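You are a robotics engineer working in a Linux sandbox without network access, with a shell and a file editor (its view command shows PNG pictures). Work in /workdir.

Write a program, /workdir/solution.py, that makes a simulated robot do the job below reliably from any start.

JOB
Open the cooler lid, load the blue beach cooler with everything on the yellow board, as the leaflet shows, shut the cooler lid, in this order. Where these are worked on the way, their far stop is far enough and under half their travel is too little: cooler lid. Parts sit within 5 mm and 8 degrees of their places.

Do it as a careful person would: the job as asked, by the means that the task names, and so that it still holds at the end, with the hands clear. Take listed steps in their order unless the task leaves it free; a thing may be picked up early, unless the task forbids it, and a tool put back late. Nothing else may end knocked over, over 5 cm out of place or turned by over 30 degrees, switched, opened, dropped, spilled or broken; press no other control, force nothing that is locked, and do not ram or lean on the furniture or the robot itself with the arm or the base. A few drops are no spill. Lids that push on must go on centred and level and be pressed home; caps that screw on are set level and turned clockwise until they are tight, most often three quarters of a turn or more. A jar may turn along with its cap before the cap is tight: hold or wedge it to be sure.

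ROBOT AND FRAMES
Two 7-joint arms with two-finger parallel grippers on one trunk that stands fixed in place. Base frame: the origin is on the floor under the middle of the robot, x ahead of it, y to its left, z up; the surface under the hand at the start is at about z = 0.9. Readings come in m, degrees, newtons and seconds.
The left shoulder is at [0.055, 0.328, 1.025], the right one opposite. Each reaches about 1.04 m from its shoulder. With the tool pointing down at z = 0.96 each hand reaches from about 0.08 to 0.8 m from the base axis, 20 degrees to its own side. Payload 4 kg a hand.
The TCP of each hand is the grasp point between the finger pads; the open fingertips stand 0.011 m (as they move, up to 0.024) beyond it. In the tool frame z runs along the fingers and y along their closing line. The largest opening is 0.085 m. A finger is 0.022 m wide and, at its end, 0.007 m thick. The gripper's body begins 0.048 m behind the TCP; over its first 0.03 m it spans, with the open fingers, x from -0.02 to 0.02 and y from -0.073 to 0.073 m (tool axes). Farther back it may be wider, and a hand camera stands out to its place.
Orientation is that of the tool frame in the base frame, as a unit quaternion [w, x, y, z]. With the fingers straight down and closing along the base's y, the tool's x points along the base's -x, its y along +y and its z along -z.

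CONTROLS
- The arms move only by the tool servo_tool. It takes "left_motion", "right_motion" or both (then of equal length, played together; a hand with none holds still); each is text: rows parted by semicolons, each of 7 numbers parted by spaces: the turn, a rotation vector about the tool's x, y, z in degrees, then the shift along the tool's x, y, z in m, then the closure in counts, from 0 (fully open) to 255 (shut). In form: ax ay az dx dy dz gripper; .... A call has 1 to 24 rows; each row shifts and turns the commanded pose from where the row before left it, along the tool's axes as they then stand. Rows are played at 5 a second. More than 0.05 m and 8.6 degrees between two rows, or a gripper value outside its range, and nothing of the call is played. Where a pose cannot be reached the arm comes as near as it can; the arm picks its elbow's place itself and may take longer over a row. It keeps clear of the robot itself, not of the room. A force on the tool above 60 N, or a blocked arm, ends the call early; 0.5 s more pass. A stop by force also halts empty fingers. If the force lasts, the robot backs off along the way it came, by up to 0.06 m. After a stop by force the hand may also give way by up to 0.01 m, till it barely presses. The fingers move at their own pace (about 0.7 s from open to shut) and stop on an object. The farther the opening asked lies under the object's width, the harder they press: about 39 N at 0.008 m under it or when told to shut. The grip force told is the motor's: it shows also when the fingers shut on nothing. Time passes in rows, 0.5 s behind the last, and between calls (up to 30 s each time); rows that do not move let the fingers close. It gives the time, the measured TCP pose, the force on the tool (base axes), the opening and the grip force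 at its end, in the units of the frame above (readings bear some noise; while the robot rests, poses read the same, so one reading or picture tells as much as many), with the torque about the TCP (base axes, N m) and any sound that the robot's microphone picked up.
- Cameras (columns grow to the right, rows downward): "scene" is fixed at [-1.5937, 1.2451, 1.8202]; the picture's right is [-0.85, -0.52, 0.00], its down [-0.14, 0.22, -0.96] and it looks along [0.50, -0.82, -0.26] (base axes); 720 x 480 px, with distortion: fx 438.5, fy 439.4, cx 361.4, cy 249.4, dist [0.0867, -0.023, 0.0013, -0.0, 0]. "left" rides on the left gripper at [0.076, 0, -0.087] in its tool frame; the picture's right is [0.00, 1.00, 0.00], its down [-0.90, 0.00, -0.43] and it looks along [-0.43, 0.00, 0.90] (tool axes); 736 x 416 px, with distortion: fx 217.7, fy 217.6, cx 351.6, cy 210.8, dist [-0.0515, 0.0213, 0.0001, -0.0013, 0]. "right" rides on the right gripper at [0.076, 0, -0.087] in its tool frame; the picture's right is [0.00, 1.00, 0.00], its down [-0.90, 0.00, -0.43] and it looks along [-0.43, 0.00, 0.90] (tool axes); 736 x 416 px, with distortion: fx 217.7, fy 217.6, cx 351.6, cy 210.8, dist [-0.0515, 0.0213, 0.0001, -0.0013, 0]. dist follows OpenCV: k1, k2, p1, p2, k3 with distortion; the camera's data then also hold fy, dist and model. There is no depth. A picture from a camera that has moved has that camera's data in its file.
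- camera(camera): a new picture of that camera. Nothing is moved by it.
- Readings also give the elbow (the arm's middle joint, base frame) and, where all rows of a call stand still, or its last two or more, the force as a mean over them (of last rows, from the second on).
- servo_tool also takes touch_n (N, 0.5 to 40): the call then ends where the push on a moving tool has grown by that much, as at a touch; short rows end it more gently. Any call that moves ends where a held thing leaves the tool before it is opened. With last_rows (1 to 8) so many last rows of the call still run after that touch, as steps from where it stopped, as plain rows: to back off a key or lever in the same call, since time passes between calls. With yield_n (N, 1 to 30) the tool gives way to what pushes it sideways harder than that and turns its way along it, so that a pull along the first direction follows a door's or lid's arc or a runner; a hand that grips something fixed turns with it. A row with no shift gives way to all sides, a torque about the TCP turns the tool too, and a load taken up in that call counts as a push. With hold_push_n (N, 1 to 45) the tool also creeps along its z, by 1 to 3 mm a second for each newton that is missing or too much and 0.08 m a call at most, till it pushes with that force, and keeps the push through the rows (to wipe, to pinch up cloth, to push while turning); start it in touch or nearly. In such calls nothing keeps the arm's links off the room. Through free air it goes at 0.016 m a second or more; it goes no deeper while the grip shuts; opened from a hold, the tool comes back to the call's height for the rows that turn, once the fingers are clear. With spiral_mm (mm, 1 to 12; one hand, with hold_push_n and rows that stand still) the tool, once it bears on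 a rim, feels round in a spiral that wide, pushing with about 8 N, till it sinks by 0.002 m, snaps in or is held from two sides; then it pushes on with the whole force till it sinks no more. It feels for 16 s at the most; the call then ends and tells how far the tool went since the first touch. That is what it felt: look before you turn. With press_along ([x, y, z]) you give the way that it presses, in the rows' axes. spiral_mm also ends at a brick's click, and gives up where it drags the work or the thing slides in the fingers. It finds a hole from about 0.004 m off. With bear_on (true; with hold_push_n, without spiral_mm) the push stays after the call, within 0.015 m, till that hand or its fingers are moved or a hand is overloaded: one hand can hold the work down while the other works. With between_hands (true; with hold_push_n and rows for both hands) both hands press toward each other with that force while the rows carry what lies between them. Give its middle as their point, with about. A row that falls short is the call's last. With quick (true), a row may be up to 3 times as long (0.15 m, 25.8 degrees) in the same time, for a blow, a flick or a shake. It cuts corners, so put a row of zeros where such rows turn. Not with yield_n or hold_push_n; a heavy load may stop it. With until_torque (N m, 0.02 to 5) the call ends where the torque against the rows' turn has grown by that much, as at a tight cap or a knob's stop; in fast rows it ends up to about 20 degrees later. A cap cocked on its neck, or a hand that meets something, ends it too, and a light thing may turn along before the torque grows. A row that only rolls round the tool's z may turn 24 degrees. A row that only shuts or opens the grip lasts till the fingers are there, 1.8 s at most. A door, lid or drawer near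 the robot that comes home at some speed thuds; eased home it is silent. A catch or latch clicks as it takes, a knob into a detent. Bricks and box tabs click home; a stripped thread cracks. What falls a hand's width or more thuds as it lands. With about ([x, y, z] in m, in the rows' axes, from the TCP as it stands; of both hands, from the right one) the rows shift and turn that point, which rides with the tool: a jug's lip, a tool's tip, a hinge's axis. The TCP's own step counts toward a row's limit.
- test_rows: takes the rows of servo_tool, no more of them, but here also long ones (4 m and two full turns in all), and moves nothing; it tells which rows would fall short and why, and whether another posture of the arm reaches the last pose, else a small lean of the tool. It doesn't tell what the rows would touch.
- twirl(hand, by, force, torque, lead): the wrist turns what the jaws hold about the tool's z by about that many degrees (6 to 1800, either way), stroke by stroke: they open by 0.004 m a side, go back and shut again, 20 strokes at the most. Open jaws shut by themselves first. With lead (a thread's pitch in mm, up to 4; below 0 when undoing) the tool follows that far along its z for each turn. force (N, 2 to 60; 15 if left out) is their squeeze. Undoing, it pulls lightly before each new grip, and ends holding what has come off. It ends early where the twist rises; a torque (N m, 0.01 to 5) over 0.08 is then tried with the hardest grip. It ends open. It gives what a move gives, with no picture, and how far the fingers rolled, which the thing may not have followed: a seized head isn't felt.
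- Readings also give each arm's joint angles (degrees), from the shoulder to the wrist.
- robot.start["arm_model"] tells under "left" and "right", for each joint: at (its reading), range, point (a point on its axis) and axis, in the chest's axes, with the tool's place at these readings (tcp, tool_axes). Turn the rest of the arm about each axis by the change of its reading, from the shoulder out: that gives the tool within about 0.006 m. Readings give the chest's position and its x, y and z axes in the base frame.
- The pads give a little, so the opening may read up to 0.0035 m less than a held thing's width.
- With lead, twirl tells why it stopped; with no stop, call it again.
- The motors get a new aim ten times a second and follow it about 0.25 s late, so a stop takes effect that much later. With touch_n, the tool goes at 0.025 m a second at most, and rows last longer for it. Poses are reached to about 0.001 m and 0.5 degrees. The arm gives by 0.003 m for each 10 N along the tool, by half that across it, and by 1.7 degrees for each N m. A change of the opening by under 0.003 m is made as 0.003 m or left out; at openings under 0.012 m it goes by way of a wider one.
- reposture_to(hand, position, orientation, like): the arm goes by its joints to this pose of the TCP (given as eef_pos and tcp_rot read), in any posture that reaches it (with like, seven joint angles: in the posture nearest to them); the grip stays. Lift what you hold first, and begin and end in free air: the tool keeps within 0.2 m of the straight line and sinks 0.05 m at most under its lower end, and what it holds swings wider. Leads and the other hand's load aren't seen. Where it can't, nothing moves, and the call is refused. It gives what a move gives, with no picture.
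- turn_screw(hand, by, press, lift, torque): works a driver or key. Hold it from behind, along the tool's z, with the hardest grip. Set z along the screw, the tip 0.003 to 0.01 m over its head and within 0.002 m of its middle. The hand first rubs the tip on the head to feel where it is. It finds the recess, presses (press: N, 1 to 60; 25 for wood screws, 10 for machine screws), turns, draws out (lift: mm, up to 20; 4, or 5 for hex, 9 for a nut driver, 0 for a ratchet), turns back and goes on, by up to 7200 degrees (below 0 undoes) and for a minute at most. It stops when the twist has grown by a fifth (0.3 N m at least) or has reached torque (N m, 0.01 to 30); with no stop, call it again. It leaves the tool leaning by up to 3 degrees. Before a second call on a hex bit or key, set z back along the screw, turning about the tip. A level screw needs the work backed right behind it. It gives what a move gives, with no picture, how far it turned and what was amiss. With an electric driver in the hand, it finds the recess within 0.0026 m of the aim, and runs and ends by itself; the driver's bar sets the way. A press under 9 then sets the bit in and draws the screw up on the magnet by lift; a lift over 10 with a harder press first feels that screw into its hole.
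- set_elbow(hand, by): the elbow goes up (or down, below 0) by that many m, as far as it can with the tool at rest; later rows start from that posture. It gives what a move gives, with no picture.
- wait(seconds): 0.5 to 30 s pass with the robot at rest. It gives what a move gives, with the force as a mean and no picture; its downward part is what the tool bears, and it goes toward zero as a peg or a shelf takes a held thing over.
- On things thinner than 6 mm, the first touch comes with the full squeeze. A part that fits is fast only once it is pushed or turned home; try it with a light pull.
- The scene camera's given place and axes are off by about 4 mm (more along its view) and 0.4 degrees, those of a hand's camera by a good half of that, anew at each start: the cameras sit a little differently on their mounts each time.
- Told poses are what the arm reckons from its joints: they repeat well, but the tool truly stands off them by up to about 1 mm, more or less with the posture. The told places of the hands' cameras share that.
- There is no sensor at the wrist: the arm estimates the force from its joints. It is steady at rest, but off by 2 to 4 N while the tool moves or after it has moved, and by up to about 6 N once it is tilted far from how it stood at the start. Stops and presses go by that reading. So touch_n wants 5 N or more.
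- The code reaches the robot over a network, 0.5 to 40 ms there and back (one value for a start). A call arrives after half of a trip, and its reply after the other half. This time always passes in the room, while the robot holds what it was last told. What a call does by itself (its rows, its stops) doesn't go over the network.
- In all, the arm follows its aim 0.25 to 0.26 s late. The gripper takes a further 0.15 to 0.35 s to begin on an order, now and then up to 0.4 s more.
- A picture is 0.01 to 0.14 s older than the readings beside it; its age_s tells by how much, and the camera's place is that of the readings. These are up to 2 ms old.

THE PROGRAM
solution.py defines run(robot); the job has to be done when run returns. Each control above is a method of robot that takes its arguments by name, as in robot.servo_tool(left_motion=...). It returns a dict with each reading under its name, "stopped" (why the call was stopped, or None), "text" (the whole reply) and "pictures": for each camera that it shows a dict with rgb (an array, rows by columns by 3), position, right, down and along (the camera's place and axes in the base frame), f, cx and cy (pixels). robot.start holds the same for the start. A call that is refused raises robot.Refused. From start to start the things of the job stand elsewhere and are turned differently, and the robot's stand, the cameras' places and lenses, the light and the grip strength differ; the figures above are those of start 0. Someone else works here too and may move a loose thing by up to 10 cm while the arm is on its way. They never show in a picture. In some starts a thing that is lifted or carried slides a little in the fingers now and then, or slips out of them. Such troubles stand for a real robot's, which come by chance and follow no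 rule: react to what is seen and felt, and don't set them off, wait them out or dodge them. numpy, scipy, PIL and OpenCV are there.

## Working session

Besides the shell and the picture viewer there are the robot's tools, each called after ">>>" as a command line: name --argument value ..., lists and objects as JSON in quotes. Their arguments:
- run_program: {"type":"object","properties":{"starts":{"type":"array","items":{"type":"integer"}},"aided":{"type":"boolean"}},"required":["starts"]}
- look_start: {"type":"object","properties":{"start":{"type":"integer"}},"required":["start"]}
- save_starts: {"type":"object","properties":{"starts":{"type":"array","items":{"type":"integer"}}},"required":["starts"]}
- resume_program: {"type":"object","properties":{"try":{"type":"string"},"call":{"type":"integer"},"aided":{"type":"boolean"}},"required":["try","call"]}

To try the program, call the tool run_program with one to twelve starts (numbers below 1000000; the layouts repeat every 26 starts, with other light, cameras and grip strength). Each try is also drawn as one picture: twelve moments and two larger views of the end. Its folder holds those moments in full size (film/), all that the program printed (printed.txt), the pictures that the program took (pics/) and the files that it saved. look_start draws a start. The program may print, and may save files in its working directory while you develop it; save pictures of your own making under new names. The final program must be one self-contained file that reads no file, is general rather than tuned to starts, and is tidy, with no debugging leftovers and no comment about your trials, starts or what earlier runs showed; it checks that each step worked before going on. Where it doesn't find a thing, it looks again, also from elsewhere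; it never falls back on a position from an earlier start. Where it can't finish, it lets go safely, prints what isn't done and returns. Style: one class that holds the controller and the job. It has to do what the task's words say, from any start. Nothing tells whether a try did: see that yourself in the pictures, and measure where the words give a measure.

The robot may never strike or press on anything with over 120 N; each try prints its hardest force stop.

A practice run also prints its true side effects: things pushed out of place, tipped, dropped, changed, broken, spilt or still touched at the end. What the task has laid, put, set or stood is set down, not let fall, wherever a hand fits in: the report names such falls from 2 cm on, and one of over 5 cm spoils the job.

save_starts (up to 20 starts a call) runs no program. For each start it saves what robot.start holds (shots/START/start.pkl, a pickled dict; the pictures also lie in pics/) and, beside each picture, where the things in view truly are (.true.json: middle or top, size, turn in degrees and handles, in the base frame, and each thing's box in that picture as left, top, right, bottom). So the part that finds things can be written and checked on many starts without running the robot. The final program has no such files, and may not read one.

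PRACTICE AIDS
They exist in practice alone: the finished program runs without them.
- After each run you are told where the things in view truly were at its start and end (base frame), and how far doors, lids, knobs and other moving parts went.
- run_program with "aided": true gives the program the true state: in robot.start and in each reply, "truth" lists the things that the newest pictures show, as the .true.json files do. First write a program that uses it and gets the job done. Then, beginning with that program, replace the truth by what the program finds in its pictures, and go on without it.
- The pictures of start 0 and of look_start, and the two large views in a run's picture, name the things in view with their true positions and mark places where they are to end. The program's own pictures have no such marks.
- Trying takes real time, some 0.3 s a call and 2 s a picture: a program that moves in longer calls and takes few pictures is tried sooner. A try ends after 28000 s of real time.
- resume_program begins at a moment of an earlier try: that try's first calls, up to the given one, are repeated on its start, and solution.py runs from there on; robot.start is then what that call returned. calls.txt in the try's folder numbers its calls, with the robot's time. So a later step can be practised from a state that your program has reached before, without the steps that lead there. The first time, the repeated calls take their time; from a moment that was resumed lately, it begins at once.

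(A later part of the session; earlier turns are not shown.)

```bash
cd /workdir && sed -n 1,520p solution.py
```

```text
"""Opens the beach cooler, loads it from the yellow board as the leaflet shows, and shuts it.

Things are found by matching models of their edges with the pictures of the hand cameras.
Poses are 4 x 4 matrices in the base frame, in metres; angles are in degrees.
"""
from contextlib import suppress
from dataclasses import dataclass
from itertools import product

import cv2
import numpy as np
from scipy.spatial.transform import Rotation

COUNTER = 0.900
BOARD = COUNTER + 0.012
RIM = COUNTER + 0.165
FLOOR = COUNTER + 0.018
OPENING = 0.0852


def shift(x=0.0, y=0.0, z=0.0):
    pose = np.eye(4)
    pose[:3, 3] = x, y, z
    return pose


def turn(axis, degrees):
    pose = np.eye(4)
    pose[:3, :3] = Rotation.from_euler(axis, degrees, degrees=True).as_matrix()
    return pose


def nudge(change):
    """The pose of a shift (m) and a rotation vector (radians), given as six numbers."""
    pose = shift(*change[:3])
    pose[:3, :3] = Rotation.from_rotvec(change[3:]).as_matrix()
    return pose


def offset(pose):
    return np.r_[pose[:3, 3], Rotation.from_matrix(pose[:3, :3]).as_rotvec()]


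def tool(yaw=0.0, pitch=0.0, spin=0.0):
    """Fingers down with the camera ahead, then pitched up, turned to a heading and spun about the fingers."""
    return turn("z", yaw) @ turn("y", -pitch) @ turn("x", 180) @ turn("z", spin)


def place(pose, points):
    return np.asarray(points) @ pose[:3, :3].T + pose[:3, 3]


def inv(pose):
    return np.linalg.inv(pose)


def heading(pose):
    return np.degrees(np.arctan2(pose[1, 0], pose[0, 0]))


def wrap(angle, period=360.0):
    return (angle + period / 2) % period - period / 2


def gap(a, b):
    change = offset(inv(a) @ b)
    return np.linalg.norm(change[:3]), np.degrees(np.linalg.norm(change[3:]))


def blend(a, b, share):
    return a @ nudge(share * offset(inv(a) @ b))


def at_height(pose, z):
    return shift(z=z - pose[2, 3]) @ pose


def plumbed(pose):
    """The tool's pose, turned the short way until the fingers point down and a little ahead."""
    fingers, wanted = pose[:3, 2], tool(0, 15)[:3, 2]
    turned = pose.copy()
    turned[:3, :3] = Rotation.from_rotvec(unit(np.cross(fingers, wanted)) * np.arccos(min(fingers @ wanted, 1))).as_matrix() @ pose[:3, :3]
    return turned


def unit(vectors):
    return vectors / (np.linalg.norm(vectors, axis=-1, keepdims=True) + 1e-12)


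def fingertip(width):
    """How far the fingertips stand beyond the grasp point at this opening."""
    return 0.011 + 0.93 * (np.sqrt(0.05715 ** 2 - (0.0376 - (OPENING - width) / 2) ** 2) - 0.043)


CAMERA = shift(0.0757, 0, -0.0875) @ turn("y", -25.5) @ turn("z", 90)
# Ranges of hue and of saturation.
TINTS = {"red": (-25, 18, 0.45, 1), "orange": (12, 37, 0.35, 1), "yellow": (37, 62, 0.45, 1), "green": (66, 160, 0.35, 1),
         "blue": (195, 260, 0.3, 1), "grey": (0, 360, 0, 0.42)}


class Shape:
    """A rigid thing made of convex prisms: their edges are looked for, their faces hide what lies behind."""

    def __init__(self):
        self.ends, self.sides = np.zeros((0, 2, 3)), np.zeros((0, 2, 3))
        self.sharp, self.owner, self.solids = np.zeros(0, bool), np.zeros(0, int), []

    def edges(self, a, b, one, other, sharp, owner=-1):
        a, b, one, other = np.broadcast_arrays(a, b, one, other)
        self.ends = np.concatenate([self.ends, np.stack([a, b], 1)])
        self.sides = np.concatenate([self.sides, np.stack([one, other], 1)])
        self.sharp = np.r_[self.sharp, np.broadcast_to(sharp, len(a))]
        self.owner = np.r_[self.owner, np.full(len(a), owner)]
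        return self

    def drawn(self, outline, z, frame=np.eye(4)):
        ring = place(frame, np.c_[outline, np.full(len(outline), z)])
        return self.edges(ring, np.roll(ring, -1, 0), frame[:3, 2], frame[:3, 2], True)

    def prism(self, outline, low, high, frame=np.eye(4), seen=True, hides=True):
        bottom, top = (place(frame, np.c_[outline, np.full(len(outline), z)]) for z in (low, high))
        up = frame[:3, 2]
        walls = unit(np.cross(np.roll(top, -1, 0) - top, up))
        owner = len(self.solids) if hides else -1
        if seen:
            self.edges(top, np.roll(top, -1, 0), walls, up, True, owner)
            self.edges(bottom, np.roll(bottom, -1, 0), walls, -up, True, owner)
            before = np.roll(walls, 1, 0)
            self.edges(bottom, top, walls, before, (walls * before).sum(1) < 0.5, owner)
        if hides:
            normals = np.r_[walls, [up, -up]]
            self.solids.append((normals, (normals * np.r_[top, top[:1], bottom[:1]]).sum(1) + 0.0002))
        return self

    def box(self, x, y, z, **options):
        return self.prism([(x[0], y[0]), (x[1], y[0]), (x[1], y[1]), (x[0], y[1])], *z, **options)

    def covers(self, eye, points, owners=None):
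        """Which points lie behind or inside a solid, seen from the eye (all in the shape's frame)."""
        hidden = np.zeros(len(points), bool)
        for index, (normals, levels) in enumerate(self.solids):
            height = points @ normals.T - levels
            climb = normals @ eye - levels - height
            with np.errstate(divide="ignore", invalid="ignore"):
                cut = -height / climb
            enter = np.where(climb < 0, cut, 0).max(1, initial=0)
            leave = np.where(climb >= 0, cut, 1).min(1, initial=1)
            hidden |= (enter < leave) & (owners != index)
        return hidden

    def outline(self, eye, pitch):
        """Points along the edges that show from the eye, their directions, and the outward side of silhouettes."""
        facing = (self.sides * (eye - self.ends[:, :1])).sum(2) > 0
        rim = facing[:, 0] != facing[:, 1]
        chosen = np.flatnonzero(rim | (self.sharp & facing[:, 0]))
        a, b = self.ends[chosen, 0], self.ends[chosen, 1]
        rays = a - eye
        extent = np.cumsum(np.linalg.norm(np.cross(b - a, unit(rays)), axis=1) / np.linalg.norm((a + b) / 2 - eye, axis=1))
        marks = np.arange(pitch / 2, extent[-1], pitch) if len(extent) else np.zeros(0)
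        edge = np.searchsorted(extent, marks)
        start = np.r_[0, extent][edge]
        points = a[edge] + (b - a)[edge] * ((marks - start) / (extent[edge] - start))[:, None]
        keep = ~self.covers(eye, points, self.owner[chosen][edge])
        outward = self.sides[chosen].sum(1) * rim[chosen, None]
        return points[keep], unit(b - a)[edge[keep]], outward[edge[keep]]


def circle(radius, x=0.0, y=0.0, count=24):
    angles = np.arange(count) * 2 * np.pi / count
    return np.c_[x + radius * np.cos(angles), y + radius * np.sin(angles)]


def rounded(x, y, radius):
    quarter = circle(radius, x - radius, y - radius, 16)[:5]
    return np.concatenate([quarter, quarter[::-1] * [-1, 1], -quarter, quarter[::-1] * [1, -1]])


class View:
    """A picture of a hand's camera, with the means to compare shapes with it."""

    def __init__(self, picture, mount, opening):
        self.pose = shift(*picture["position"])
        axes = np.array([picture["right"], picture["down"], picture["along"]]).T
        self.pose[:3, :3] = Rotation.from_matrix(axes).as_matrix()
        self.tool = self.pose @ inv(CAMERA)
        self.pose = self.pose @ mount
        self.focal = np.array([picture["f"], picture.get("fy", picture["f"])])
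        self.centre = np.array([picture["cx"], picture["cy"]])
        self.lens = np.array(picture.get("dist", np.zeros(5)), float)
        self.rgb = cv2.GaussianBlur(picture["rgb"].astype(np.float32), (0, 0), 0.6)
        self.hsv, self.tints = cv2.cvtColor(self.rgb, cv2.COLOR_RGB2HSV), {}
        dx, dy = (cv2.Sobel(self.rgb, cv2.CV_32F, *order, scale=1 / 8) for order in ((1, 0), (0, 1)))
        xx, yy, xy = (dx * dx).mean(2), (dy * dy).mean(2), (dx * dy).mean(2)
        energy = xx + yy
        self.grain = np.dstack([xx - yy, 2 * xy]) / (0.5 * (energy + cv2.dilate(energy, np.ones((3, 3)))) + 6)[..., None]
        self.free = np.ones(energy.shape, np.float32)
        self.free[[0, 1, -2, -1]] = self.free[:, [0, 1, -2, -1]] = 0
        if opening is not None:
            share = np.clip(opening / OPENING, 0, 1)
            half = share * FINGERS[0] + (1 - share) * FINGERS[1]
            outline = self.project(place(self.tool, np.r_[half, half[::-1] * [1, -1, 1]]))
            cv2.fillPoly(self.free, [outline.round().astype(np.int32)], 0)
            self.free = cv2.erode(self.free, np.ones((7, 7)))

    def project(self, points):
        local = (points - self.pose[:3, 3]) @ self.pose[:3, :3]
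        depth = np.maximum(local[..., 2], 1e-3)
        x, y = np.clip(local[..., 0] / depth, -3, 3), np.clip(local[..., 1] / depth, -3, 3)
        k1, k2, p1, p2, k3 = self.lens
        r = x * x + y * y
        gain = 1 + r * (k1 + r * (k2 + r * k3))
        bent = x * gain + 2 * p1 * x * y + p2 * (r + 2 * x * x), y * gain + p1 * (r + 2 * y * y) + 2 * p2 * x * y
        return np.stack(bent, -1) * self.focal + self.centre

    def read(self, image, pixels):
        grid = pixels.astype(np.float32).reshape(-1, pixels.shape[-2], 2)
        values = cv2.remap(image, grid, None, cv2.INTER_LINEAR)
        return values.reshape(pixels.shape[:-1] + image.shape[2:])

    def tint(self, colour):
        """Where the picture has this colour."""
        if colour not in self.tints:
            first, last, least, most = TINTS[colour]
            hue, saturation, value = cv2.split(self.hsv)
            inside = ((hue - first) % 360 < last - first) & (least <= saturation) & (saturation <= most) & (value > 12)
            self.tints[colour] = inside * self.free
        return self.tints[colour]

    def normals(self, points, along):
        ahead = unit(self.project(points + 0.0005 * along) - self.project(points))
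        return ahead[:, ::-1] * [1, -1]

    def outline(self, shape, pose, pitch, others=()):
        """The shape's edge points that this picture can show, in the base frame, and their normals in the picture."""
        eye = self.pose[:3, 3]
        points, along, outward = shape.outline(place(inv(pose), eye), pitch / self.focal[0])
        points, along, outward = place(pose, points), along @ pose[:3, :3].T, outward @ pose[:3, :3].T
        keep = self.read(self.free, self.project(points)) > 0.9 if len(points) else np.zeros(0, bool)
        for other, where in others:
            keep &= ~other.covers(place(inv(where), eye), place(inv(where), points))
        return points[keep], self.normals(points[keep], along[keep])

    def nearest_edges(self, pixels, normals, reach):
        """How far along each normal the nearest good edge of that direction lies, and how good it is."""
        steps = np.arange(-reach - 1, reach + 1.01, 0.5)
        lines = pixels[:, None] + steps[:, None] * normals[:, None]
        aside = normals[:, None, ::-1] * [1, -1]
        profile = sum(self.read(self.rgb, lines + k * aside) for k in (-1, 0, 1)) / 3
        slope = np.linalg.norm(profile[:, 2:] - profile[:, :-2], axis=2)
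        before, here, after = slope[:, :-2], slope[:, 1:-1], slope[:, 2:]
        doubled = np.c_[normals[:, 0] ** 2 - normals[:, 1] ** 2, 2 * normals[:, 0] * normals[:, 1]]
        agreement = (self.read(self.grain, lines[:, 2:-2]) * doubled[:, None]).sum(2)
        quality = np.where((here >= before) & (here > after), np.clip(agreement, 0, 1), 0)
        merit = quality * here ** 0.3 * np.exp(-(steps[2:-2] / reach) ** 2)
        rows, best = np.arange(len(pixels)), merit.argmax(1)
        a, b, c = before[rows, best], here[rows, best], after[rows, best]
        fraction = np.clip(0.25 * (a - c) / np.minimum(a - 2 * b + c, -1e-6), -0.25, 0.25)
        return steps[2:-2][best] + fraction, quality[rows, best]


def lattice(x=0.0, y=0.0, z=0.0, step=0.002):
    axes = [np.arange(-int(half / step), int(half / step) + 1) * step for half in (x, y, z)]
    return np.stack(np.meshgrid(*axes), -1).reshape(-1, 3)


def search(views, shape, poses, shifts, others=(), pitch=5, blur=1.0, toll=0.0):
    """For each pose, the shift (base axes) at which the pictures' edges run most like the shape's; best first.

    The toll is what each metre of shift takes off the score."""
    fields = [cv2.GaussianBlur(view.grain * view.free[..., None], (0, 0), blur) for view in views]
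    found = []
    for pose in poses:
        total, count = np.zeros(len(shifts)), 12
        for view, field in zip(views, fields):
            points, normals = view.outline(shape, pose, pitch, others)
            if len(points):
                doubled = np.c_[normals[:, 0] ** 2 - normals[:, 1] ** 2, 2 * normals[:, 0] * normals[:, 1]]
                pixels = view.project((points + shifts[:, None]).astype(np.float32))
                total += (view.read(field, pixels) * doubled).sum((1, 2))
                count += len(points)
        scores = total / count - toll * np.linalg.norm(shifts, axis=1)
        found.append((scores.max(), shift(*shifts[scores.argmax()]) @ pose))
    return sorted(found, key=lambda item: -item[0])


def fit(views, shape, guess, spread, others=(), reaches=(3, 2, 1.5, 1.5), about=(0, 0, 0)):
    """Draws a shape onto the pictures' edges. The spread (mm and degrees, own axes) says how far it may go.

    Gives the pose and the share of the shape's visible edges that the pictures bear out."""
    scale, pivot = np.asarray(spread) * np.repeat([0.001, np.pi / 180], 3), shift(*about)
    change, support = np.zeros(6), 0.0

    def posed(amounts):
        return guess @ pivot @ nudge(amounts * scale) @ inv(pivot)

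    for reach in reaches:
        pose = posed(change)
        slopes, misses, qualities = [], [], []
        for view in views:
            points, normals = view.outline(shape, pose, 2.5, others)
            if len(points):
                pixels, local = view.project(points), place(inv(pose), points)
                moved = [view.project(place(posed(change + 1e-3 * axis), local)) for axis in np.eye(6)]
                slopes.append(((np.array(moved) - pixels) * normals).sum(2).T / 1e-3)
                miss, quality = view.nearest_edges(pixels, normals, reach)
                misses.append(miss)
                qualities.append(quality)
        if sum(map(len, misses)) < 12:
            return guess, 0.0
        slopes, misses, qualities = map(np.concatenate, (slopes, misses, qualities))
        step = np.zeros(6)
        for width in (reach, reach / 2, reach / 3, reach / 3):
            weights = qualities / (1 + ((misses - slopes @ step) / width) ** 2) ** 2
            step = np.linalg.solve(slopes.T * weights @ slopes + np.eye(6), slopes.T @ (weights * misses) - change)
        change += step
        support = np.mean(np.minimum(qualities / 0.5, 1) / (1 + (misses - slopes @ step) ** 4))
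    return posed(change), support


# Straight outlines of one open finger and of the palm, in the tool frame (two ends each).
FINGER_EDGES = np.array([
    (11.0, 49.4, 7.2, 11.0, 44.0, 7.1), (8.0, 42.1, 8.8, -8.0, 43.7, 12.5), (-11.0, 43.1, 5.4, -11.0, 43.0, -25.5),
    (11.0, 44.5, 2.9, 11.0, 44.5, -25.1), (11.0, 49.8, -5.4, 11.0, 49.7, -25.5), (11.0, 49.3, -26.9, 11.0, 45.7, -26.8),
    (16.0, 31.4, -47.6, 16.0, 21.8, -58.9), (12.8, 70.9, -63.2, 12.8, 73.6, -42.4), (9.5, 15.8, -48.7, 9.5, 9.1, -48.7),
    (9.1, 7.2, -48.7, 9.1, 1.5, -50.3), (6.6, 68.8, -33.6, 6.6, 63.4, -31.7),
]) / 1000
# What one half of the gripper covers in the picture, open and shut.
FINGERS = np.array([
    [(11, 0, -48), (11, 26, -48), (-11, 43, -27), (-11, 43, 12), (11, 42, 10), (11, 56, 8), (13, 76, -34), (13, 76, -75)],
    [(11, 0, -48), (11, 0, -30), (-11, 0, -14), (-11, 0, 23), (11, 0, 21), (11, 14, 20), (13, 35, -21), (13, 68, -75)],
]) / 1000
ON_EDGE = turn("x", 90)
WALLS = (0.169, 0.191, 0.238, 0.272, 0.318, 0.352)  # of the holders, to either side of the board's middle


def finger_shape():
    ends = np.r_[FINGER_EDGES, FINGER_EDGES * [1, -1, 1, 1, -1, 1]]
    return Shape().edges(ends[:, :3], ends[:, 3:], [1, 0, 0], [1, 0, 0], True)


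def lid_shape():
    shape = Shape().prism(rounded(0.1065, 0.144, 0.03), RIM + 0.005, RIM + 0.022).drawn(rounded(0.1025, 0.1425, 0.026), RIM + 0.0238)
    return shape.box((-0.1237, -0.1065), (-0.04, 0.04), (RIM + 0.0148, RIM + 0.0155))


def cooler_shape(shut):
    if shut:
        return lid_shape().prism(rounded(0.104, 0.144, 0.025), RIM - 0.036, RIM)
    shape = Shape().prism(rounded(0.104, 0.144, 0.025), RIM - 0.036, RIM, hides=False).drawn(rounded(0.0856, 0.125, 0.014), RIM)
    for side in (1, -1):
        shape.box(sorted((0.0865 * side, 0.103 * side)), (-0.13, 0.13), (COUNTER, RIM - 0.001), seen=False)
        shape.box((-0.09, 0.09), sorted((0.126 * side, 0.143 * side)), (COUNTER, RIM - 0.001), seen=False)
    return shape


def board_shape():
    shape = Shape().prism(rounded(0.105, 0.46, 0.013), COUNTER, BOARD)
    for side in (1, -1):
        for y in WALLS:
            shape.box((-0.05, 0.05), (y * side - 0.0023, y * side + 0.0023), (BOARD, BOARD + 0.0325))
        shape.prism(circle(0.0085, 0, 0.41 * side, 12), BOARD, BOARD + 0.032)
    return shape


def insert_shape():
    shape = Shape().prism(rounded(0.0835, 0.1232, 0.0135), 0, 0.016).box((-0.0153, 0.0153), (-0.005, 0.005), (0.02, 0.122))
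    for side in (1, -1):
        shape.box(sorted((0.0593 * side, 0.0633 * side)), (-0.122, 0.122), (0.016, 0.055))
        for y, half in ((0.0156, 0.0013), (0.0561, 0.0037), (0.0977, 0.0015), (0.1207, 0.0014)):
            shape.box((-0.0593, 0.0593), (y * side - half, y * side + half), (0.016, 0.055))
        shape.prism(circle(0.0089, 0.048 * side, 0, 12), 0.02, 0.096).drawn(circle(0.004, 0.048 * side, 0, 12), 0.096)
    return shape


def stone_shape():
    shape = Shape().box((-0.0553, 0.0553), (-0.0067, 0.0067), (0, 0.0773))
    return shape.box((-0.0148, 0.0148), (-0.0065, 0.0065), (0.0773, 0.105))


def pack_shape():
    angles = np.linspace(-1.0, np.pi + 1.0, 28)
    return Shape().prism(np.c_[0.0574 * np.cos(angles), 0.0487 + 0.0574 * np.sin(angles)], -0.0126, 0.0126, ON_EDGE)


def labelled_pack_shape():
    label = [(-0.031, 0.0425), (0.031, 0.0425), (0.031, 0.0885), (-0.031, 0.0885)]
    return pack_shape().drawn(label, 0.013, ON_EDGE).drawn(label, 0.013, turn("z", 180) @ ON_EDGE)


def thermometer_shape():
    return Shape().prism(circle(0.0156), 0, 0.014).prism(circle(0.0028, count=12), -0.0432, 0)


def marker_shape():
    return Shape().box((-0.0055, 0.0055), (-0.0147, 0.0147), (0.0004, 0.0275)).prism(circle(0.0028, count=12), -0.0432, 0)


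@dataclass
class Part:
    shape: Shape
    colour: str
    spots: np.ndarray  # points that show that colour from above
    seat: np.ndarray  # its place in the insert
    hold: np.ndarray  # the tool's pose in its frame as it is loaded
    width: float  # between the fingers
    holders: tuple = ()  # where along the board it may stand
    head: float = 0.0  # a pin's length above its stem


def stone(side):
    spots = [(x, 0, 0.105 if abs(x) < 0.015 else 0.078) for x in (-0.045, -0.03, -0.008, 0.008, 0.03, 0.045)]
    hold = shift(z=0.089) @ tool(90 * side, 28) @ shift(z=-fingertip(0.03))
    return Part(stone_shape(), "grey", spots, shift(0, 0.1095 * side, 0.02), hold, 0.031, (0.18 * side, -0.18 * side))


def pack(colour, y):
    spots = place(ON_EDGE, np.c_[circle(0.057, 0, 0.0487, 36)[5:14], np.zeros(9)])
    hold = shift(z=0.0485) @ tool(0, 24) @ shift(z=-0.036 - fingertip(0.026))
    return Part(pack_shape(), colour, spots, shift(0, y, 0.02), hold, 0.026, (-0.335, -0.255, 0.255, 0.335))


def pin(shape, colour, tube, head, width, grasp):
    spots = [(0, y, head * share) for y in (-0.01, 0, 0.01) for share in (0.3, 0.8)]
    hold = shift(*grasp) @ tool(0, 24, 180) @ shift(z=-fingertip(width))
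    return Part(shape, colour, spots, shift(tube, 0, 0.099), hold, width, head=head)


def rim_holds():
    """Holds on a pack with its y upward: cost, opening, and the tool's pose in its frame before and after shutting.

    One finger slants under the rim; shutting brings the pack in line with the fingers."""
    for around, aside, slant, depth in product(range(-105, 106, 15), (-25, 0, 25), (0, 15, 30, 42, 52), (0.026, 0.018)):
        edge = MIDDLE @ turn("y", around) @ shift(0, -0.0126, 0.0574) @ turn("y", 180 + aside)
        sin, cos = np.sin(np.radians(slant)), np.cos(np.radians(slant))
        play = 0.003 + (0.003 + 0.0002 * abs(aside)) * sin
        opening = (0.0295 + depth * sin) / cos + play
        if opening < OPENING:
            ahead = shift(z=depth - fingertip(opening))
            yield (slant / 100 + abs(aside) / 200 - 40 * (depth - 0.026), opening,
                   edge @ turn("x", slant) @ shift(y=opening / 2 - play) @ ahead, edge @ shift(y=0.0126) @ ahead)


def handle_holds():
    """The same for a stone, which is taken by the sides of its handle."""
    for pitch, depth in product(range(-60, 61, 10), (0.003, 0, -0.003, -0.005)):
        hold = shift(z=0.093) @ tool(90, pitch) @ shift(z=depth - fingertip(0.03))
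        yield 60 * (0.003 - depth), 0.046, hold, hold


# The leaflet's parts in the order of loading. A part's frame is under its foot, a pin's under its head.
PARTS = {
    "insert": Part(insert_shape(), "grey", [(x, 0, 0.122) for x in (-0.01, 0, 0.01)], np.eye(4),
                   shift(z=0.1) @ tool(0, 22) @ shift(z=0.004 - fingertip(0.01)), 0.01),
    "left stone": stone(1),
    "right stone": stone(-1),
    "yellow pack": pack("yellow", 0.0785),
    "blue pack": pack("blue", 0.0355),
    "green pack": pack("green", -0.0785),
    "red pack": pack("red", -0.0355),
    "thermometer": pin(thermometer_shape(), "grey", 0.048, 0.014, 0.032, (0.002, 0, 0.004)),
    "marker": pin(marker_shape(), "orange", -0.048, 0.028, 0.030, (-0.0057, 0, 0.008)),
}
OPEN_COOLER, SHUT_COOLER, LID, TRAY = cooler_shape(False), cooler_shape(True), lid_shape(), board_shape()
LABELLED_PACK = labelled_pack_shape()
MIDDLE = shift(z=0.0487)  # of a stone or pack, in its frame
COOLER_BULK = Shape().box((-0.105, 0.105), (-0.145, 0.145), (COUNTER, RIM)).box((-0.145, 0), (-0.165, 0.165), (0.97, 1.03))
INSERT_BULK = Shape().box((-0.088, 0.088), (-0.128, 0.128), (0, 0.058))
HINGE = shift(0.107, 0, RIM + 0.001)
NEEDLE = 53  # the needle's heading on the upright dial, as the leaflet shows it
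DIAL_HOLD = shift(0.008, 0, 0.011) @ tool(0, 24) @ shift(z=-fingertip(0.031))


def camera_mount(picture):
    """How the camera really sits on its hand, from where the open fingers show in the picture."""
    view, fingers = View(picture, np.eye(4), None), finger_shape()
    guess = search([view], fingers, [view.tool], lattice(0.006, 0.006, 0.011, 0.001), blur=1.5)[0][1]
    pose, support = fit([view], fingers, guess, (4, 4, 6, 0.4, 0.4, 0.4), reaches=(4, 3, 2, 1.5, 1.5))
    return inv(CAMERA) @ inv(pose) @ view.tool @ CAMERA, support


def turns(axis, angles):
    return [turn(axis, angle) for angle in angles]


def seek(view, shape, frame, x, y, attitudes, step, spread, others=(), about=(0, 0, 0), count=2, keep=None):
    """The best matches of a shape within x and y of a level frame, as poses with their support."""
    xs, ys = (np.linspace(-half, half, 2 * int(np.ceil(half / 12 / step)) + 1)[1::2] for half in (x, y))
    poses = [frame @ shift(a, b) @ attitude for a in xs for b in ys for attitude in attitudes]
    shifts = lattice(x / len(xs) + step / 2, y / len(ys) + step / 2, 0, step) @ frame[:3, :3].T
    found = search([view], shape, poses, shifts, others, pitch=4 if step < 0.003 else 8, blur=max(1.0, step / 0.0025))
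    kept = [pose for _, pose in found if keep is None or keep(pose)]
    fits = [fit([view], shape, pose, spread, others, about=about) for pose in kept[:count]]
    return sorted(fits, key=lambda item: -item[1])


def shade(view, part, pose, colour=None):
    """How much of the part's top has its colour, or the given one."""
    return view.read(view.tint(colour or part.colour), view.project(place(pose, part.spots))).mean()


def find_cooler(view, near, shut, x, y):
    shape = SHUT_COOLER if shut else OPEN_COOLER
    yaws, step = ((-3, 0, 3), 0.002) if x < 0.05 else (range(-24, 25, 6), 0.005)
    return seek(view, shape, at_height(near, 0), x, y, turns("z", yaws), step, (4, 4, 1.5, 0, 0, 2), count=3)[0]


def find_lid(view, cooler):
    """How many degrees the lid stands open."""
    poses = [cooler @ HINGE @ turn("y", angle) @ inv(HINGE) for angle in range(0, 114, 2)]
    return gap(cooler, search([view], LID, poses, lattice(0.002, 0.002, 0.002), blur=1.5)[0][1])[1]


def find_standing(view, part, board, frame, x, y, attitudes, step, count=2, least=0.57):
    """A part that stands or leans on the board near the frame, or None."""
    spread = (3, 2, 0.7, 1, 0.3, 1) if part.holders and attitudes[0][2, 2] > 0.999 else (3, 3, 2, 2, 2, 2)
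    fits = seek(view, part.shape, frame, x, y, attitudes, step, spread, [(TRAY, board)], (0, 0, 0.05), count,
                lambda pose: shade(view, part, pose) > 0.5)
    return next((pose for pose, support in fits if support > least and shade(view, part, pose) > 0.65), None)
```

```bash
cd /workdir && sed -n 520,1000p solution.py
```

```text
def find_fallen(views, name, board, y):
    """The pose of a stone or pack that leans or lies about that far along the board, and its support."""
    part, eye = PARTS[name], views[0].pose[:3, 3]
    shape = LABELLED_PACK if "pack" in name else part.shape
    body = place(MIDDLE @ ON_EDGE, np.c_[circle(0.047 if "pack" in name else 0.025), np.zeros(24)])

    def coloured(pose, view):
        return view.read(view.tint(part.colour), view.project(place(pose, body))).mean() > 0.5

    def rests(pose):
        return -0.007 < pose[2, 3] - rested(board, shape, pose)[2, 3] < 0.04

    def fitted(pose):
        return fit(views, shape, pose, (4, 4, 4, 6, 6, 6), [(TRAY, board)], (5, 4, 3, 2, 1.5, 1.5), MIDDLE[:3, 3])

    attitudes = [turn("z", yaw) @ turn("x", lean) @ inv(MIDDLE) for yaw in range(-60, 61, 12) for lean in range(-108, 109, 12)]
    tiles = [board @ shift(x, y + along, BOARD + 0.047) for x, along in product((-0.055, 0.025, 0.105), (-0.16, -0.08, 0, 0.08, 0.16))]
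    rough = search(views[:1], shape, [a @ b for a, b in product(tiles, attitudes)], lattice(0.04, 0.04, 0, 0.004), pitch=7, blur=1.5)
    middles, found = [(pose @ MIDDLE)[:3, 3] for _, pose in rough if coloured(pose, views[0])], []
    for _ in range(3):
        if middles:
            middle = middles[0]
            shifts = lattice(0.012, 0.012, 0, 0.004)[:, None] + np.arange(-0.044, 0.045, 0.004)[:, None] * unit(middle - eye)
            poses = [shift(*(middle - board[:3, 3])) @ board @ attitude for attitude in attitudes]
            found += search(views, shape, poses, shifts.reshape(-1, 3), pitch=7, blur=1.5)
            middles = [other for other in middles if np.linalg.norm(other - middle) > 0.02]
    guesses = [pose for _, pose in sorted(found, key=lambda item: -item[0]) if rests(pose)][:20]
    fits = [fitted(pose) for pose in guesses]
    if "pack" in name:
        for pose, _ in sorted(fits, key=lambda item: -item[1])[:3]:
            rolled = [pose @ MIDDLE @ roll @ inv(MIDDLE) for roll in turns("y", range(0, 360, 8))]
            fits.append(fitted(search(views, shape, rolled, lattice(0.004, 0.004, 0.004), [(TRAY, board)], pitch=3)[0][1]))
    fits = [(pose, support) for pose, support in fits if rests(pose) and all(coloured(pose, view) for view in views)]
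    return max(fits, key=lambda item: item[1], default=(None, 0.0))


def overshoot(view, pose):
    """How much longer a pin's stem looks in the picture than it should at this pose."""
    grid = np.stack(np.meshgrid(0, [-0.0045, -0.0013, 0.0013, 0.0045], -np.arange(0.028, 0.06, 0.0003), indexing="ij"), -1)[0]
    rgb = np.log(view.read(view.rgb, view.project(place(pose, grid))) + 12)
    contrast = np.linalg.norm(rgb[::2] - rgb[1::2], axis=2).sum(0)
    return -grid[0, np.cumsum(contrast - 0.4 * np.median(contrast[:45])).argmax(), 2] - 0.0454


def find_held(view, part, guess, dangling=False):
    """The pose of a part that may have slid or swivelled between the pads, and its support."""
    swivels = np.arange(-15, 16, 1.5) if part.head else range(-70, 71, 2) if dangling else (0,)
    pivot = view.tool @ shift(z=0.016 * dangling)
    poses = [pivot @ turn("y", angle) @ inv(pivot) @ guess for angle in swivels]
    found = search([view], part.shape, poses, lattice(0.009, 0, 0.012, 0.001) @ view.tool[:3, :3].T, pitch=3, blur=0.8, toll=10)
    if part.head:
        fits = [fit([view], part.shape, pose, (1.5, 0.4, 1.5, 0.4, 0.05, 0.4), about=(0, 0, 0.007)) for _, pose in found]
        return max(fits, key=lambda item: item[1] - 100 * abs(overshoot(view, item[0])))
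    closing = np.abs(guess[:3, :3].T @ view.tool[:3, 1])
    spread = np.r_[1.5 - 1.1 * closing, 0.4 + 2 * closing]
    return fit([view], part.shape, found[0][1], spread, about=place(inv(guess), view.tool[:3, 3]))


def find_dial(view, seat):
    """The seated thermometer's pose, the heading of its red needle there in degrees, and the support."""
    part = PARTS["thermometer"]
    pose, support = seek(view, part.shape, seat, 0.005, 0.005, [np.eye(4)], 0.001, (2, 2, 1, 1, 1, 0), about=(0, 0, part.head))[0]

    def face(points):
        return np.log(view.read(view.rgb, view.project(place(pose, np.insert(points, 2, part.head, 2)))) + 12)

    centres = lattice(0.003, 0.003, 0, 0.00025)[:, None, :2]
    hub = centres[(face(centres + circle(0.003)) - face(centres + circle(0.0006)))[..., 0].mean(1).argmax()]
    rays = face(hub + circle(1.0, count=360)[:, None] * np.arange(0.003, 0.009, 0.0005)[:, None])
    redness = np.convolve(np.tile((rays[..., 0] - rays[..., 1]).mean(1), 3), np.hanning(31), "same")
    return pose, redness[360:720].argmax(), support


def find_board(view, near):
    """The board, as the rectangle of its size that holds the most yellow."""
    yellow, step, found = view.tint("yellow"), 0.004, []
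    grid = np.stack(np.meshgrid(np.arange(-0.26, 0.26, step), np.arange(-0.7, 0.7, step), BOARD), -1)[:, :, 0]
    for yaw in range(-20, 21):
        frame = near @ turn("z", yaw)
        share = cv2.blur(view.read(yellow, view.project(place(frame, grid))), (53, 231), borderType=cv2.BORDER_CONSTANT)
        x, y, _ = grid[share > share.max() - 0.002].mean(0)
        found.append((share.max(), frame @ shift(x, y)))
    share, guess = max(found, key=lambda item: item[0])
    pose, support = fit([view], TRAY, guess, (5, 5, 0, 0, 0, 1), reaches=(4, 3, 2, 1.5, 1.5))
    return pose, min(support, 2 * share)


def ground(board, points):
    x, y, _ = place(inv(board), points).T
    return np.where((abs(x) < 0.105) & (abs(y) < 0.46), BOARD, COUNTER)


def rested(board, shape, pose):
    """The pose lowered or raised until the shape touches the board or the counter."""
    points = place(pose, np.linspace(shape.ends[:, 0], shape.ends[:, 1], 9).reshape(-1, 3))
    return shift(z=(ground(board, points) - points[:, 2]).max()) @ pose


def spot_pins(view, name, board, x, y):
    """Likely places of a pin in a patch of the board's frame, best first: a head with a thin grey ridge running from it."""
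    step, middle = 0.0015, PARTS[name].head / 2
    spans = [np.arange(low - 0.06, high + 0.06, step) for low, high in (x, y)]
    grid = np.stack(np.meshgrid(*spans, BOARD + 0.01), -1)[:, :, 0]
    pixels = view.project(place(board, grid))
    rgb, free, orange = (view.read(image, pixels) for image in (view.rgb, view.free, view.tint("orange")))
    grey = np.clip((0.6 - cv2.cvtColor(rgb, cv2.COLOR_RGB2HSV)[..., 1]) / 0.2, 0, 1) * free
    sharp = np.log(rgb + 12) @ np.array([[1, 0, 0], [-1, -1, 0.5], [0, 1, 0]], np.float32)
    soft = cv2.GaussianBlur(sharp, (0, 0), 1.5)
    inside = np.clip(np.minimum(0.105 - abs(grid[..., 0]), 0.46 - abs(grid[..., 1])) / 0.006, 0, 1).astype(np.float32)

    def at(image, away):
        return cv2.warpAffine(image, np.c_[np.eye(2), -away / step], image.shape[1::-1], borderMode=cv2.BORDER_REPLICATE)

    def ridge(image, away):
        strength = np.maximum(((image - at(image, away)) * (image - at(image, -away))).sum(2), 0)
        return grey * strength / (strength + 0.04)

    blob, allowed = cv2.blur(orange, (13, 13)), 1
    if name == "thermometer":
        allowed = cv2.dilate(blob, np.ones((25, 25))) < 0.45
        yellow, known = (sum(at(image * inside, away) for away in circle(0.025, count=16)) for image in (1 - grey, free))
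        blob = cv2.blur(grey * inside, (9, 9)) * np.minimum(yellow / np.maximum(known, 6), 1) ** 3
    scores = []
    for along in circle(1.0, count=48):
        across = along[::-1] * [1, -1]
        line = ridge(sharp, 0.007 * across)
        stem = sum(at(line, (middle + far) * along) for far in (0.009, 0.016, 0.023, 0.03, 0.037)) / 5
        stem = np.maximum(stem - 0.5 * at(line, (middle + 0.057) * along), 0)
        scores.append(blob * (0.4 + 0.6 * stem))
        if name == "thermometer":
            slab = ridge(soft, 0.017 * along)
            disc = (at(slab, 0.009 * across) + at(slab, -0.009 * across) + ridge(soft, 0.023 * across)) / 3
            scores[-1] = np.maximum(scores[-1], stem * disc * (0.7 + 0.3 * cv2.dilate(inside, np.ones((21, 21)))))
    best, way = allowed * np.sqrt(np.max(scores, 0)), np.argmax(scores, 0) * 7.5
    peaks = (best == cv2.dilate(best, np.ones((21, 21)))) & (best > 0.35)
    peaks &= (abs(grid[..., :2] - [np.mean(x), np.mean(y)]) < [np.ptp(x) / 2, np.ptp(y) / 2]).all(2)
    found = [(score, board @ shift(*point) @ turn("z", yaw + 180) @ turn("y", 90) @ shift(z=-middle))
             for score, point, yaw in zip(best[peaks], grid[peaks], way[peaks])]
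    return sorted(found, key=lambda item: -item[0])


def pin_attitudes(name, board, point):
    """The ways in which a pin can come to rest near a point, in families: the least height of its head, and attitudes."""
    x, y, _ = np.abs(place(inv(board), point))
    tilts, wedged, on_top = [(0, 0), (-17, 0), (-32, 0), (20, 0)], [], BOARD + 0.032 + PARTS[name].head / 2
    if x < 0.08 and 0.12 < y < 0.39:  # it may be caught on the holders
        tilts += [(-48, 0), (0, BOARD + 0.038), (34, BOARD + 0.022), (71, on_top), (90, on_top)]
        wedged = [(BOARD + 0.0385, [turn("z", heading(board)) @ turn("y", tilt) for tilt in range(0, 360, 6) if abs(wrap(tilt)) > 44])]
    families = [(height, [turn("z", yaw) @ turn("y", 90 + tilt) @ turn("z", roll) for yaw in range(0, 360, 6)])
                for tilt, height in tilts for roll in ((0, 90) if name == "marker" else (0,))]
    return [*families, *wedged, (0, [turn("z", spin) @ turn("y", 180) for spin in range(0, 180, 15 if name == "marker" else 180)])]


def fit_pin(views, name, board, guess, others=()):
    """The pose of a pin whose head is near the first view's line of sight to the guess's."""
    part, middle = PARTS[name], PARTS[name].head / 2
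    head = place(guess, [0, 0, middle])
    sight = views[0].pose[:3, 3] - head

    def settled(attitude, height):
        pose = shift(*head) @ attitude @ shift(z=-middle)
        rise = max(place(rested(board, part.shape, pose), [0, 0, middle])[2], height) - head[2]
        return shift(*sight * rise / sight[2]) @ pose

    body, yellow = np.r_[part.spots, lattice(z=0.015, step=0.005) - [0, 0, 0.024]], views[-1].tint("yellow")
    fits = []
    for rank, (height, attitudes) in enumerate(pin_attitudes(name, board, head)):
        poses = [settled(attitude, height) for attitude in attitudes]
        spread = (0.4, 2, 2, 4, 0.7, 0) if rank == 0 else (1, 2, 2, 4, 3, 6 * (name == "marker"))
        for score, pose in search(views, part.shape, poses, lattice(0.012, 0.012, 0, 0.0015), others, pitch=3, blur=0.7)[:2]:
            pose, support = fit(views, part.shape, pose, spread, others, about=(0, 0, middle))
            bare = views[-1].read(yellow, views[-1].project(place(pose, body))).mean()
            orange = shade(views[-1], part, pose, "orange")
            support *= min(1, 0.4 + 1.5 * (orange if name == "marker" else 0.8 - orange))
            likely = 0.08 * pose[:3, 2] @ guess[:3, 2] + 0.03 * (rank == 0)
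            fits.append((support + score - 0.3 * bare + likely, pose, support))
    return max(fits, key=lambda item: item[0])[1:]


def find_pins(view, name, board, others, x, y, guesses=()):
    """What looks like the pin in a patch of the board's frame, clear of the other things: merit, support and pose of each."""
    spots = spot_pins(view, name, board, x, y)
    for other, where in others:
        eye = place(inv(where), view.pose[:3, 3])
        spots = [spot for spot in spots if not other.covers(eye, place(inv(where) @ spot[1], [[0, 0, 0]]))[0]]
    fits = [(score, *fit_pin([view], name, board, guess)) for score, guess in spots[:3] + [(0.45, guess) for guess in guesses]]
    return [(2 * score + support, support, pose) for score, pose, support in fits]


SIDE = {"left": 1, "right": -1}
SAFE = RIM + 0.075
STEM = 0.006
LANES = [side * y for side in (1, -1) for y in (0.15, 0.2145, 0.255, 0.295, 0.335, 0.378)]
UPRIGHT = np.cos(np.radians(10))


class Trouble(Exception):
    """A step went wrong; the hand backs off and the step is tried anew."""


class CoolerJob:
    def __init__(self, robot):
        self.robot, self.state = robot, robot.start
        self.mounts = {hand: camera_mount(robot.start["pictures"][hand]) for hand in SIDE}
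        self.hand, self.width = "left", OPENING
        self.cooler = self.board = self.overview = self.way_back = None
        self.nest = shift(z=FLOOR)
        self.done, self.loaded, self.tried, self.latched, self.failures = [], [], [], False, 0
        self.likely = dict.fromkeys(PARTS, 0.0) | {"thermometer": -0.32, "marker": 0.32}
        self.occupied = {y for part in PARTS.values() for y in part.holders}

    # ---- Controller: one hand works at a time, the other waits aside.

    def reading(self, name):
        return self.state[f"{self.hand}_{name}"]

    def tcp(self):
        w, x, y, z = self.reading("tcp_rot")
        pose = shift(*self.reading("eef_pos"))
        pose[:3, :3] = Rotation.from_quat([x, y, z, w]).as_matrix()
        return pose

    def rows(self, poses, step, angle):
        """The rows that lead straight from pose to pose, none longer than the step and the angle."""
        closure = int(np.clip(round(255 * (1 - self.width / OPENING)), 0, 255))
        rows = []
        for start, end in zip([self.tcp(), *poses], poses):
            count = int(max(1, *np.ceil(np.divide(gap(start, end), (step, angle)))))
            change = offset(inv(start) @ end) / count
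            for done in range(count):
                row = np.r_[np.degrees(change[3:]), Rotation.from_rotvec(-done * change[3:]).apply(change[:3])]
                rows.append(" ".join(f"{value:.5f}" for value in row) + f" {closure}")
        return rows

    def reaches(self, poses):
        with suppress(self.robot.Refused):
            return "fall short" not in self.robot.test_rows(**{f"{self.hand}_motion": "; ".join(self.rows(poses, 1, 180))})["text"]
        return False

    def play(self, poses, step=0.04, **options):
        """Runs straight from pose to pose; tells whether the way was gone to its end."""
        rows = self.rows(poses, step, min(7.5, 250 * step))
        for first in range(0, len(rows), 24):
            self.state = self.robot.servo_tool(**{f"{self.hand}_motion": "; ".join(rows[first:first + 24])}, **options)
            if "left the tool" in self.state["text"] and self.way_back:
                raise Trouble("the part slipped out of the fingers")
            if self.state["stopped"] or "out of reach" in self.state["text"]:
                return False
        return True

    def move(self, *poses, step=0.04):
        done = self.play(poses, step)
        distance, angle = gap(self.tcp(), poses[-1])
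        if not done or distance > 0.006 or angle > 3:
            raise Trouble(f"the {self.hand} hand did not get where it was sent")

    def feel(self, pose, force=6, step=0.005):
        """Creeps to a pose until something is touched twice; gives the distance that is left."""
        for _ in range(2):
            if self.play([pose], step, touch_n=force):
                break
        return gap(self.tcp(), pose)[0]

    def grip(self, width):
        self.width = width
        self.play([self.tcp()])
        return self.reading("gripper_width")

    def look(self):
        picture, opening = self.robot.camera(camera=self.hand)["pictures"][self.hand], self.reading("gripper_width")
        if self.mounts[self.hand][1] < 0.8 and opening > 0.084:
            self.mounts[self.hand] = max(self.mounts[self.hand], camera_mount(picture), key=lambda item: item[1])
        return View(picture, self.mounts[self.hand][0], opening)

    def wrist(self, pose, hand=None):
        """Where the wrist stands from the shoulder."""
        return pose[:3, 3] - 0.309 * pose[:3, 2] - [0.06, 0.33 * SIDE[hand or self.hand], 1.025]

    def stretch(self, pose, hand=None):
        return np.linalg.norm(self.wrist(pose, hand))

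    def azimuth(self, pose, hand=None):
        x, y, _ = self.wrist(pose, hand)
        return np.degrees(np.arctan2(y, x))

    def roll(self, pose, hand=None):
        """Roughly the last joint's angle."""
        return wrap(np.degrees(np.arctan2(pose[0, 1], -pose[1, 1])) - self.azimuth(pose, hand))

    def eased(self, pose, about=None):
        """The pose, leaned about a point as little as brings it into reach."""
        pivot = shift(*(pose if about is None else about)[:3, 3])
        leaned = [pivot @ turn("y", -lean) @ inv(pivot) @ pose for lean in range(35)]
        return next((pose for pose in leaned if self.stretch(pose) < 0.715), leaned[-1])

    def reposture(self, pose):
        x, y, z, w = Rotation.from_matrix(pose[:3, :3]).as_quat()
        like = [-self.azimuth(pose), 0, 0, 85, 0, 70, self.roll(pose)]
        self.state = self.robot.reposture_to(hand=self.hand, position=pose[:3, 3].tolist(), orientation=[w, x, y, z], like=like)

    def way_round(self, here, pose):
        """A straight way on which the wrist turns in the direction that its last joint allows."""
        twist = self.roll(pose) - self.roll(here)
        shares = (0.25, 0.5, 0.75) if abs(twist) > 90 else ()
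        return [blend(here @ turn("z", -twist * k), pose @ turn("z", twist * (1 - k)), k) for k in shares] + [pose]

    def swing(self, pose):
        self.move(*self.way_round(self.tcp(), pose))

    def route(self, pose, height=SAFE):
        """The way to a pose over all that stands on the counter."""
        start, end = (self.eased(at_height(p, max(p[2, 3], height))) for p in (self.tcp(), pose))
        return [start, *self.way_round(start, end), pose]

    def travel(self, pose):
        self.move(*self.route(pose))

    def unwind(self, pose):
        """Takes the empty hand high over the board and from there to a pose, in a plain posture."""
        here, self.width = self.tcp(), OPENING
        high = shift(*([0.35, np.clip(pose[1, 3], -0.35, 0.35), 1.26] - here[:3, 3])) @ here
        if not self.play([self.eased(at_height(here, max(here[2, 3], SAFE))), plumbed(high)]):
            here = plumbed(self.tcp())
            self.play([self.eased(at_height(here, here[2, 3] + 0.02)), self.eased(at_height(here, 1.22))])
        if self.tcp()[2, 3] < SAFE + 0.03:
            self.reposture(self.eased(at_height(plumbed(here), 1.26)))
        self.reposture(pose)

    def park(self):
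        self.unwind(shift(0.30, 0.52 * SIDE[self.hand], 1.30) @ tool(30 * SIDE[self.hand], 20))

    def limber(self):
        """Opens the hand, and unwinds the arm if its joints have wandered far."""
        self.width, joints = OPENING, np.abs(self.reading("joint angles"))
        if max(joints[0], joints[2]) > 70 or joints[5] > 112 or joints[6] > 100:
            self.unwind(shift(0.36, 0.28 * SIDE[self.hand], 1.26) @ tool(0, 20))

    def approach(self, hand, pose):
        """Brings this hand, empty and open, to a pose."""
        if hand != self.hand:
            self.park()
            self.hand = hand
        self.limber()
        self.travel(pose)

    def viewpoint(self, target, distance, attitude, up=12):
        """The tool's pose at which its camera sees the target from that far, clear of the fingers."""
        sight = place(attitude @ turn("y", -up), [0, 0, distance]) + place(attitude, CAMERA[:3, 3])
        return shift(*(target - sight)) @ attitude

    def take(self, pose, width, *lift):
        """Creeps to a grasp, shuts the fingers on something of that width and lifts it along the given shifts."""
        if self.feel(pose) > 0.005:
            raise Trouble("the fingers met something on their way")
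        opening = self.width
        if abs(self.grip(0.0) - width) > 0.004:
            self.grip(opening)
            raise Trouble("the fingers did not close on the part")
        grasp = self.tcp()
        self.way_back = opening, [change @ grasp for change in reversed(lift)], grasp
        self.move(*(change @ grasp for change in lift), step=0.01)
        return grasp

    def release(self, width):
        self.way_back = None
        self.grip(width)

    def put_back(self, opening, above, grasp):
        """Sets what the hand holds down where it was taken, or else on whatever is below."""
        raised, high = (self.eased(at_height(pose, SAFE + 0.08)) for pose in (self.tcp(), above[0]))
        drawn_back = shift(min(0, 0.5 - raised[0, 3])) @ raised
        with suppress(self.robot.Refused):
            if not self.play([raised, drawn_back, *self.way_round(drawn_back, high)]):
                self.reposture(high)
        arrived = gap(self.tcp(), high)[0] < 0.08 and self.play(above[:1]) and self.play(above, step=0.01)
        self.feel(grasp if arrived else at_height(self.tcp(), grasp[2, 3]))
        self.grip(opening)

    def back_off(self):
        """Empties the hand and takes it up to where it is clear of everything."""
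        way_back, self.way_back, self.overview = self.way_back, None, None
        if way_back and self.grip(0.0) > 0.003:
            self.put_back(*way_back)
        here = self.tcp()
        self.play([self.eased(at_height(here, here[2, 3] + 0.04)), self.eased(at_height(here, max(here[2, 3] + 0.04, SAFE)))], 0.02)
        self.grip(OPENING)
        self.limber()

    # ---- The lid

    def see_cooler(self, view, shut=False):
        """Brings the cooler's pose up to date; tells whether it was found."""
        for reach in (0.012, 0.12):
            pose, support = find_cooler(view, self.cooler, shut, reach, reach)
            if support > (0.55 if shut else 0.7):
                self.cooler = pose
                return True
        return False

    def search_cooler(self):
        for x, y, pitch in ((0.36, -0.2, 45), (0.4, -0.05, 40), (0.4, -0.4, 40)):
            self.approach("right", shift(x, y, 1.27) @ tool(0, pitch))
            pose, support = find_cooler(self.look(), shift(0.65, y + 0.05), True, 0.2, 0.36)
            if support > 0.52:
                return pose
        raise Trouble("the cooler was not found")

    def lid_angle(self):
        if self.cooler is None:
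            self.cooler = self.search_cooler()
        self.approach("right", self.cooler @ shift(-0.2, 0.02 * self.failures, RIM + 0.14) @ tool(0, 62))
        view = self.look()
        if not (self.see_cooler(view) or self.see_cooler(view, shut=True)):
            raise Trouble("the cooler was not found")
        return find_lid(view, self.cooler)

    def look_inside(self):
        self.width = OPENING
        self.travel(self.eased(self.cooler @ shift(-0.065, 0, RIM + 0.11) @ tool(0, 25), self.cooler @ shift(z=RIM)))
        view = self.look()
        if not self.see_cooler(view):
            raise Trouble("the open cooler was not found")
        return view

    def is_open(self):
        return self.lid_angle() > 98 and self.look_inside() is not None

    def lid_hold(self, angle, inward=0.0):
        """The tool's pose with the lid's tab between the fingers."""
        radius = np.interp(angle, [45, 80], [0.2245, 0.223]) - inward
        tab = self.cooler @ shift(*place(HINGE @ turn("y", angle), [-radius, 0, 0.013]))
        return self.eased(tab @ tool(0, np.interp(angle, [0, 45, 85, 108], [52, 66, 66, 56])) @ shift(z=-0.0076), tab)

    def take_lid(self):
        angle = self.lid_angle()
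        angle = 0 if angle < 5 else 108 if angle > 100 else angle
        self.move(self.lid_hold(angle) @ shift(z=-0.05))
        if angle == 0 and not self.see_cooler(self.look(), shut=True):
            raise Trouble("the lid's tab was not found")
        self.move(self.lid_hold(angle) @ shift(z=-0.03))
        if self.feel(self.lid_hold(angle)) > 0.005:
            raise Trouble("the fingers met the lid")
        if abs(self.grip(0.076) - 0.08) > 0.0015:
            self.leave_lid()
            raise Trouble("the fingers did not close on the lid's tab")
        return angle

    def leave_lid(self):
        self.grip(OPENING)
        self.play([self.tcp() @ shift(z=-0.06)], step=0.02)

    def open_lid(self):
        """Swings the lid back, bearing a little toward its hinge so that the empty cooler is not lifted."""
        angles = np.r_[np.arange(self.take_lid() + 3, 106, 3), 106]
        self.play([self.lid_hold(angle, np.interp(angle, [55, 78], [0, 0.004])) for angle in angles])
        self.leave_lid()

    def shut_lid(self):
        angle = self.take_lid()
        if self.play([self.lid_hold(between) for between in np.arange(angle - 3, 8, -3)]):
            for between in range(min(7, int(angle)), -5, -1):
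                self.play([self.lid_hold(between)])
                pressed = self.reading("force")[2] > 30
                self.latched = "click" in self.state["text"] or (pressed and self.tcp()[2, 3] < self.lid_hold(0)[2, 3] + 0.002)
                if self.latched or pressed:
                    break
        self.leave_lid()

    # ---- The insert, the stones and the packs

    def survey(self, aside=0.0):
        middle = self.cooler @ shift(-0.27, 0.07) if self.board is None else self.board
        pose = middle @ shift(-0.05, aside, 1.22) @ tool(0, 22)
        self.approach("left" if pose[1, 3] > 0.06 else "right", pose)
        self.overview = self.look()
        if self.board is None:
            board, support = find_board(self.overview, middle)
            self.board = board if support > 0.42 else None

    def locate(self, name):
```

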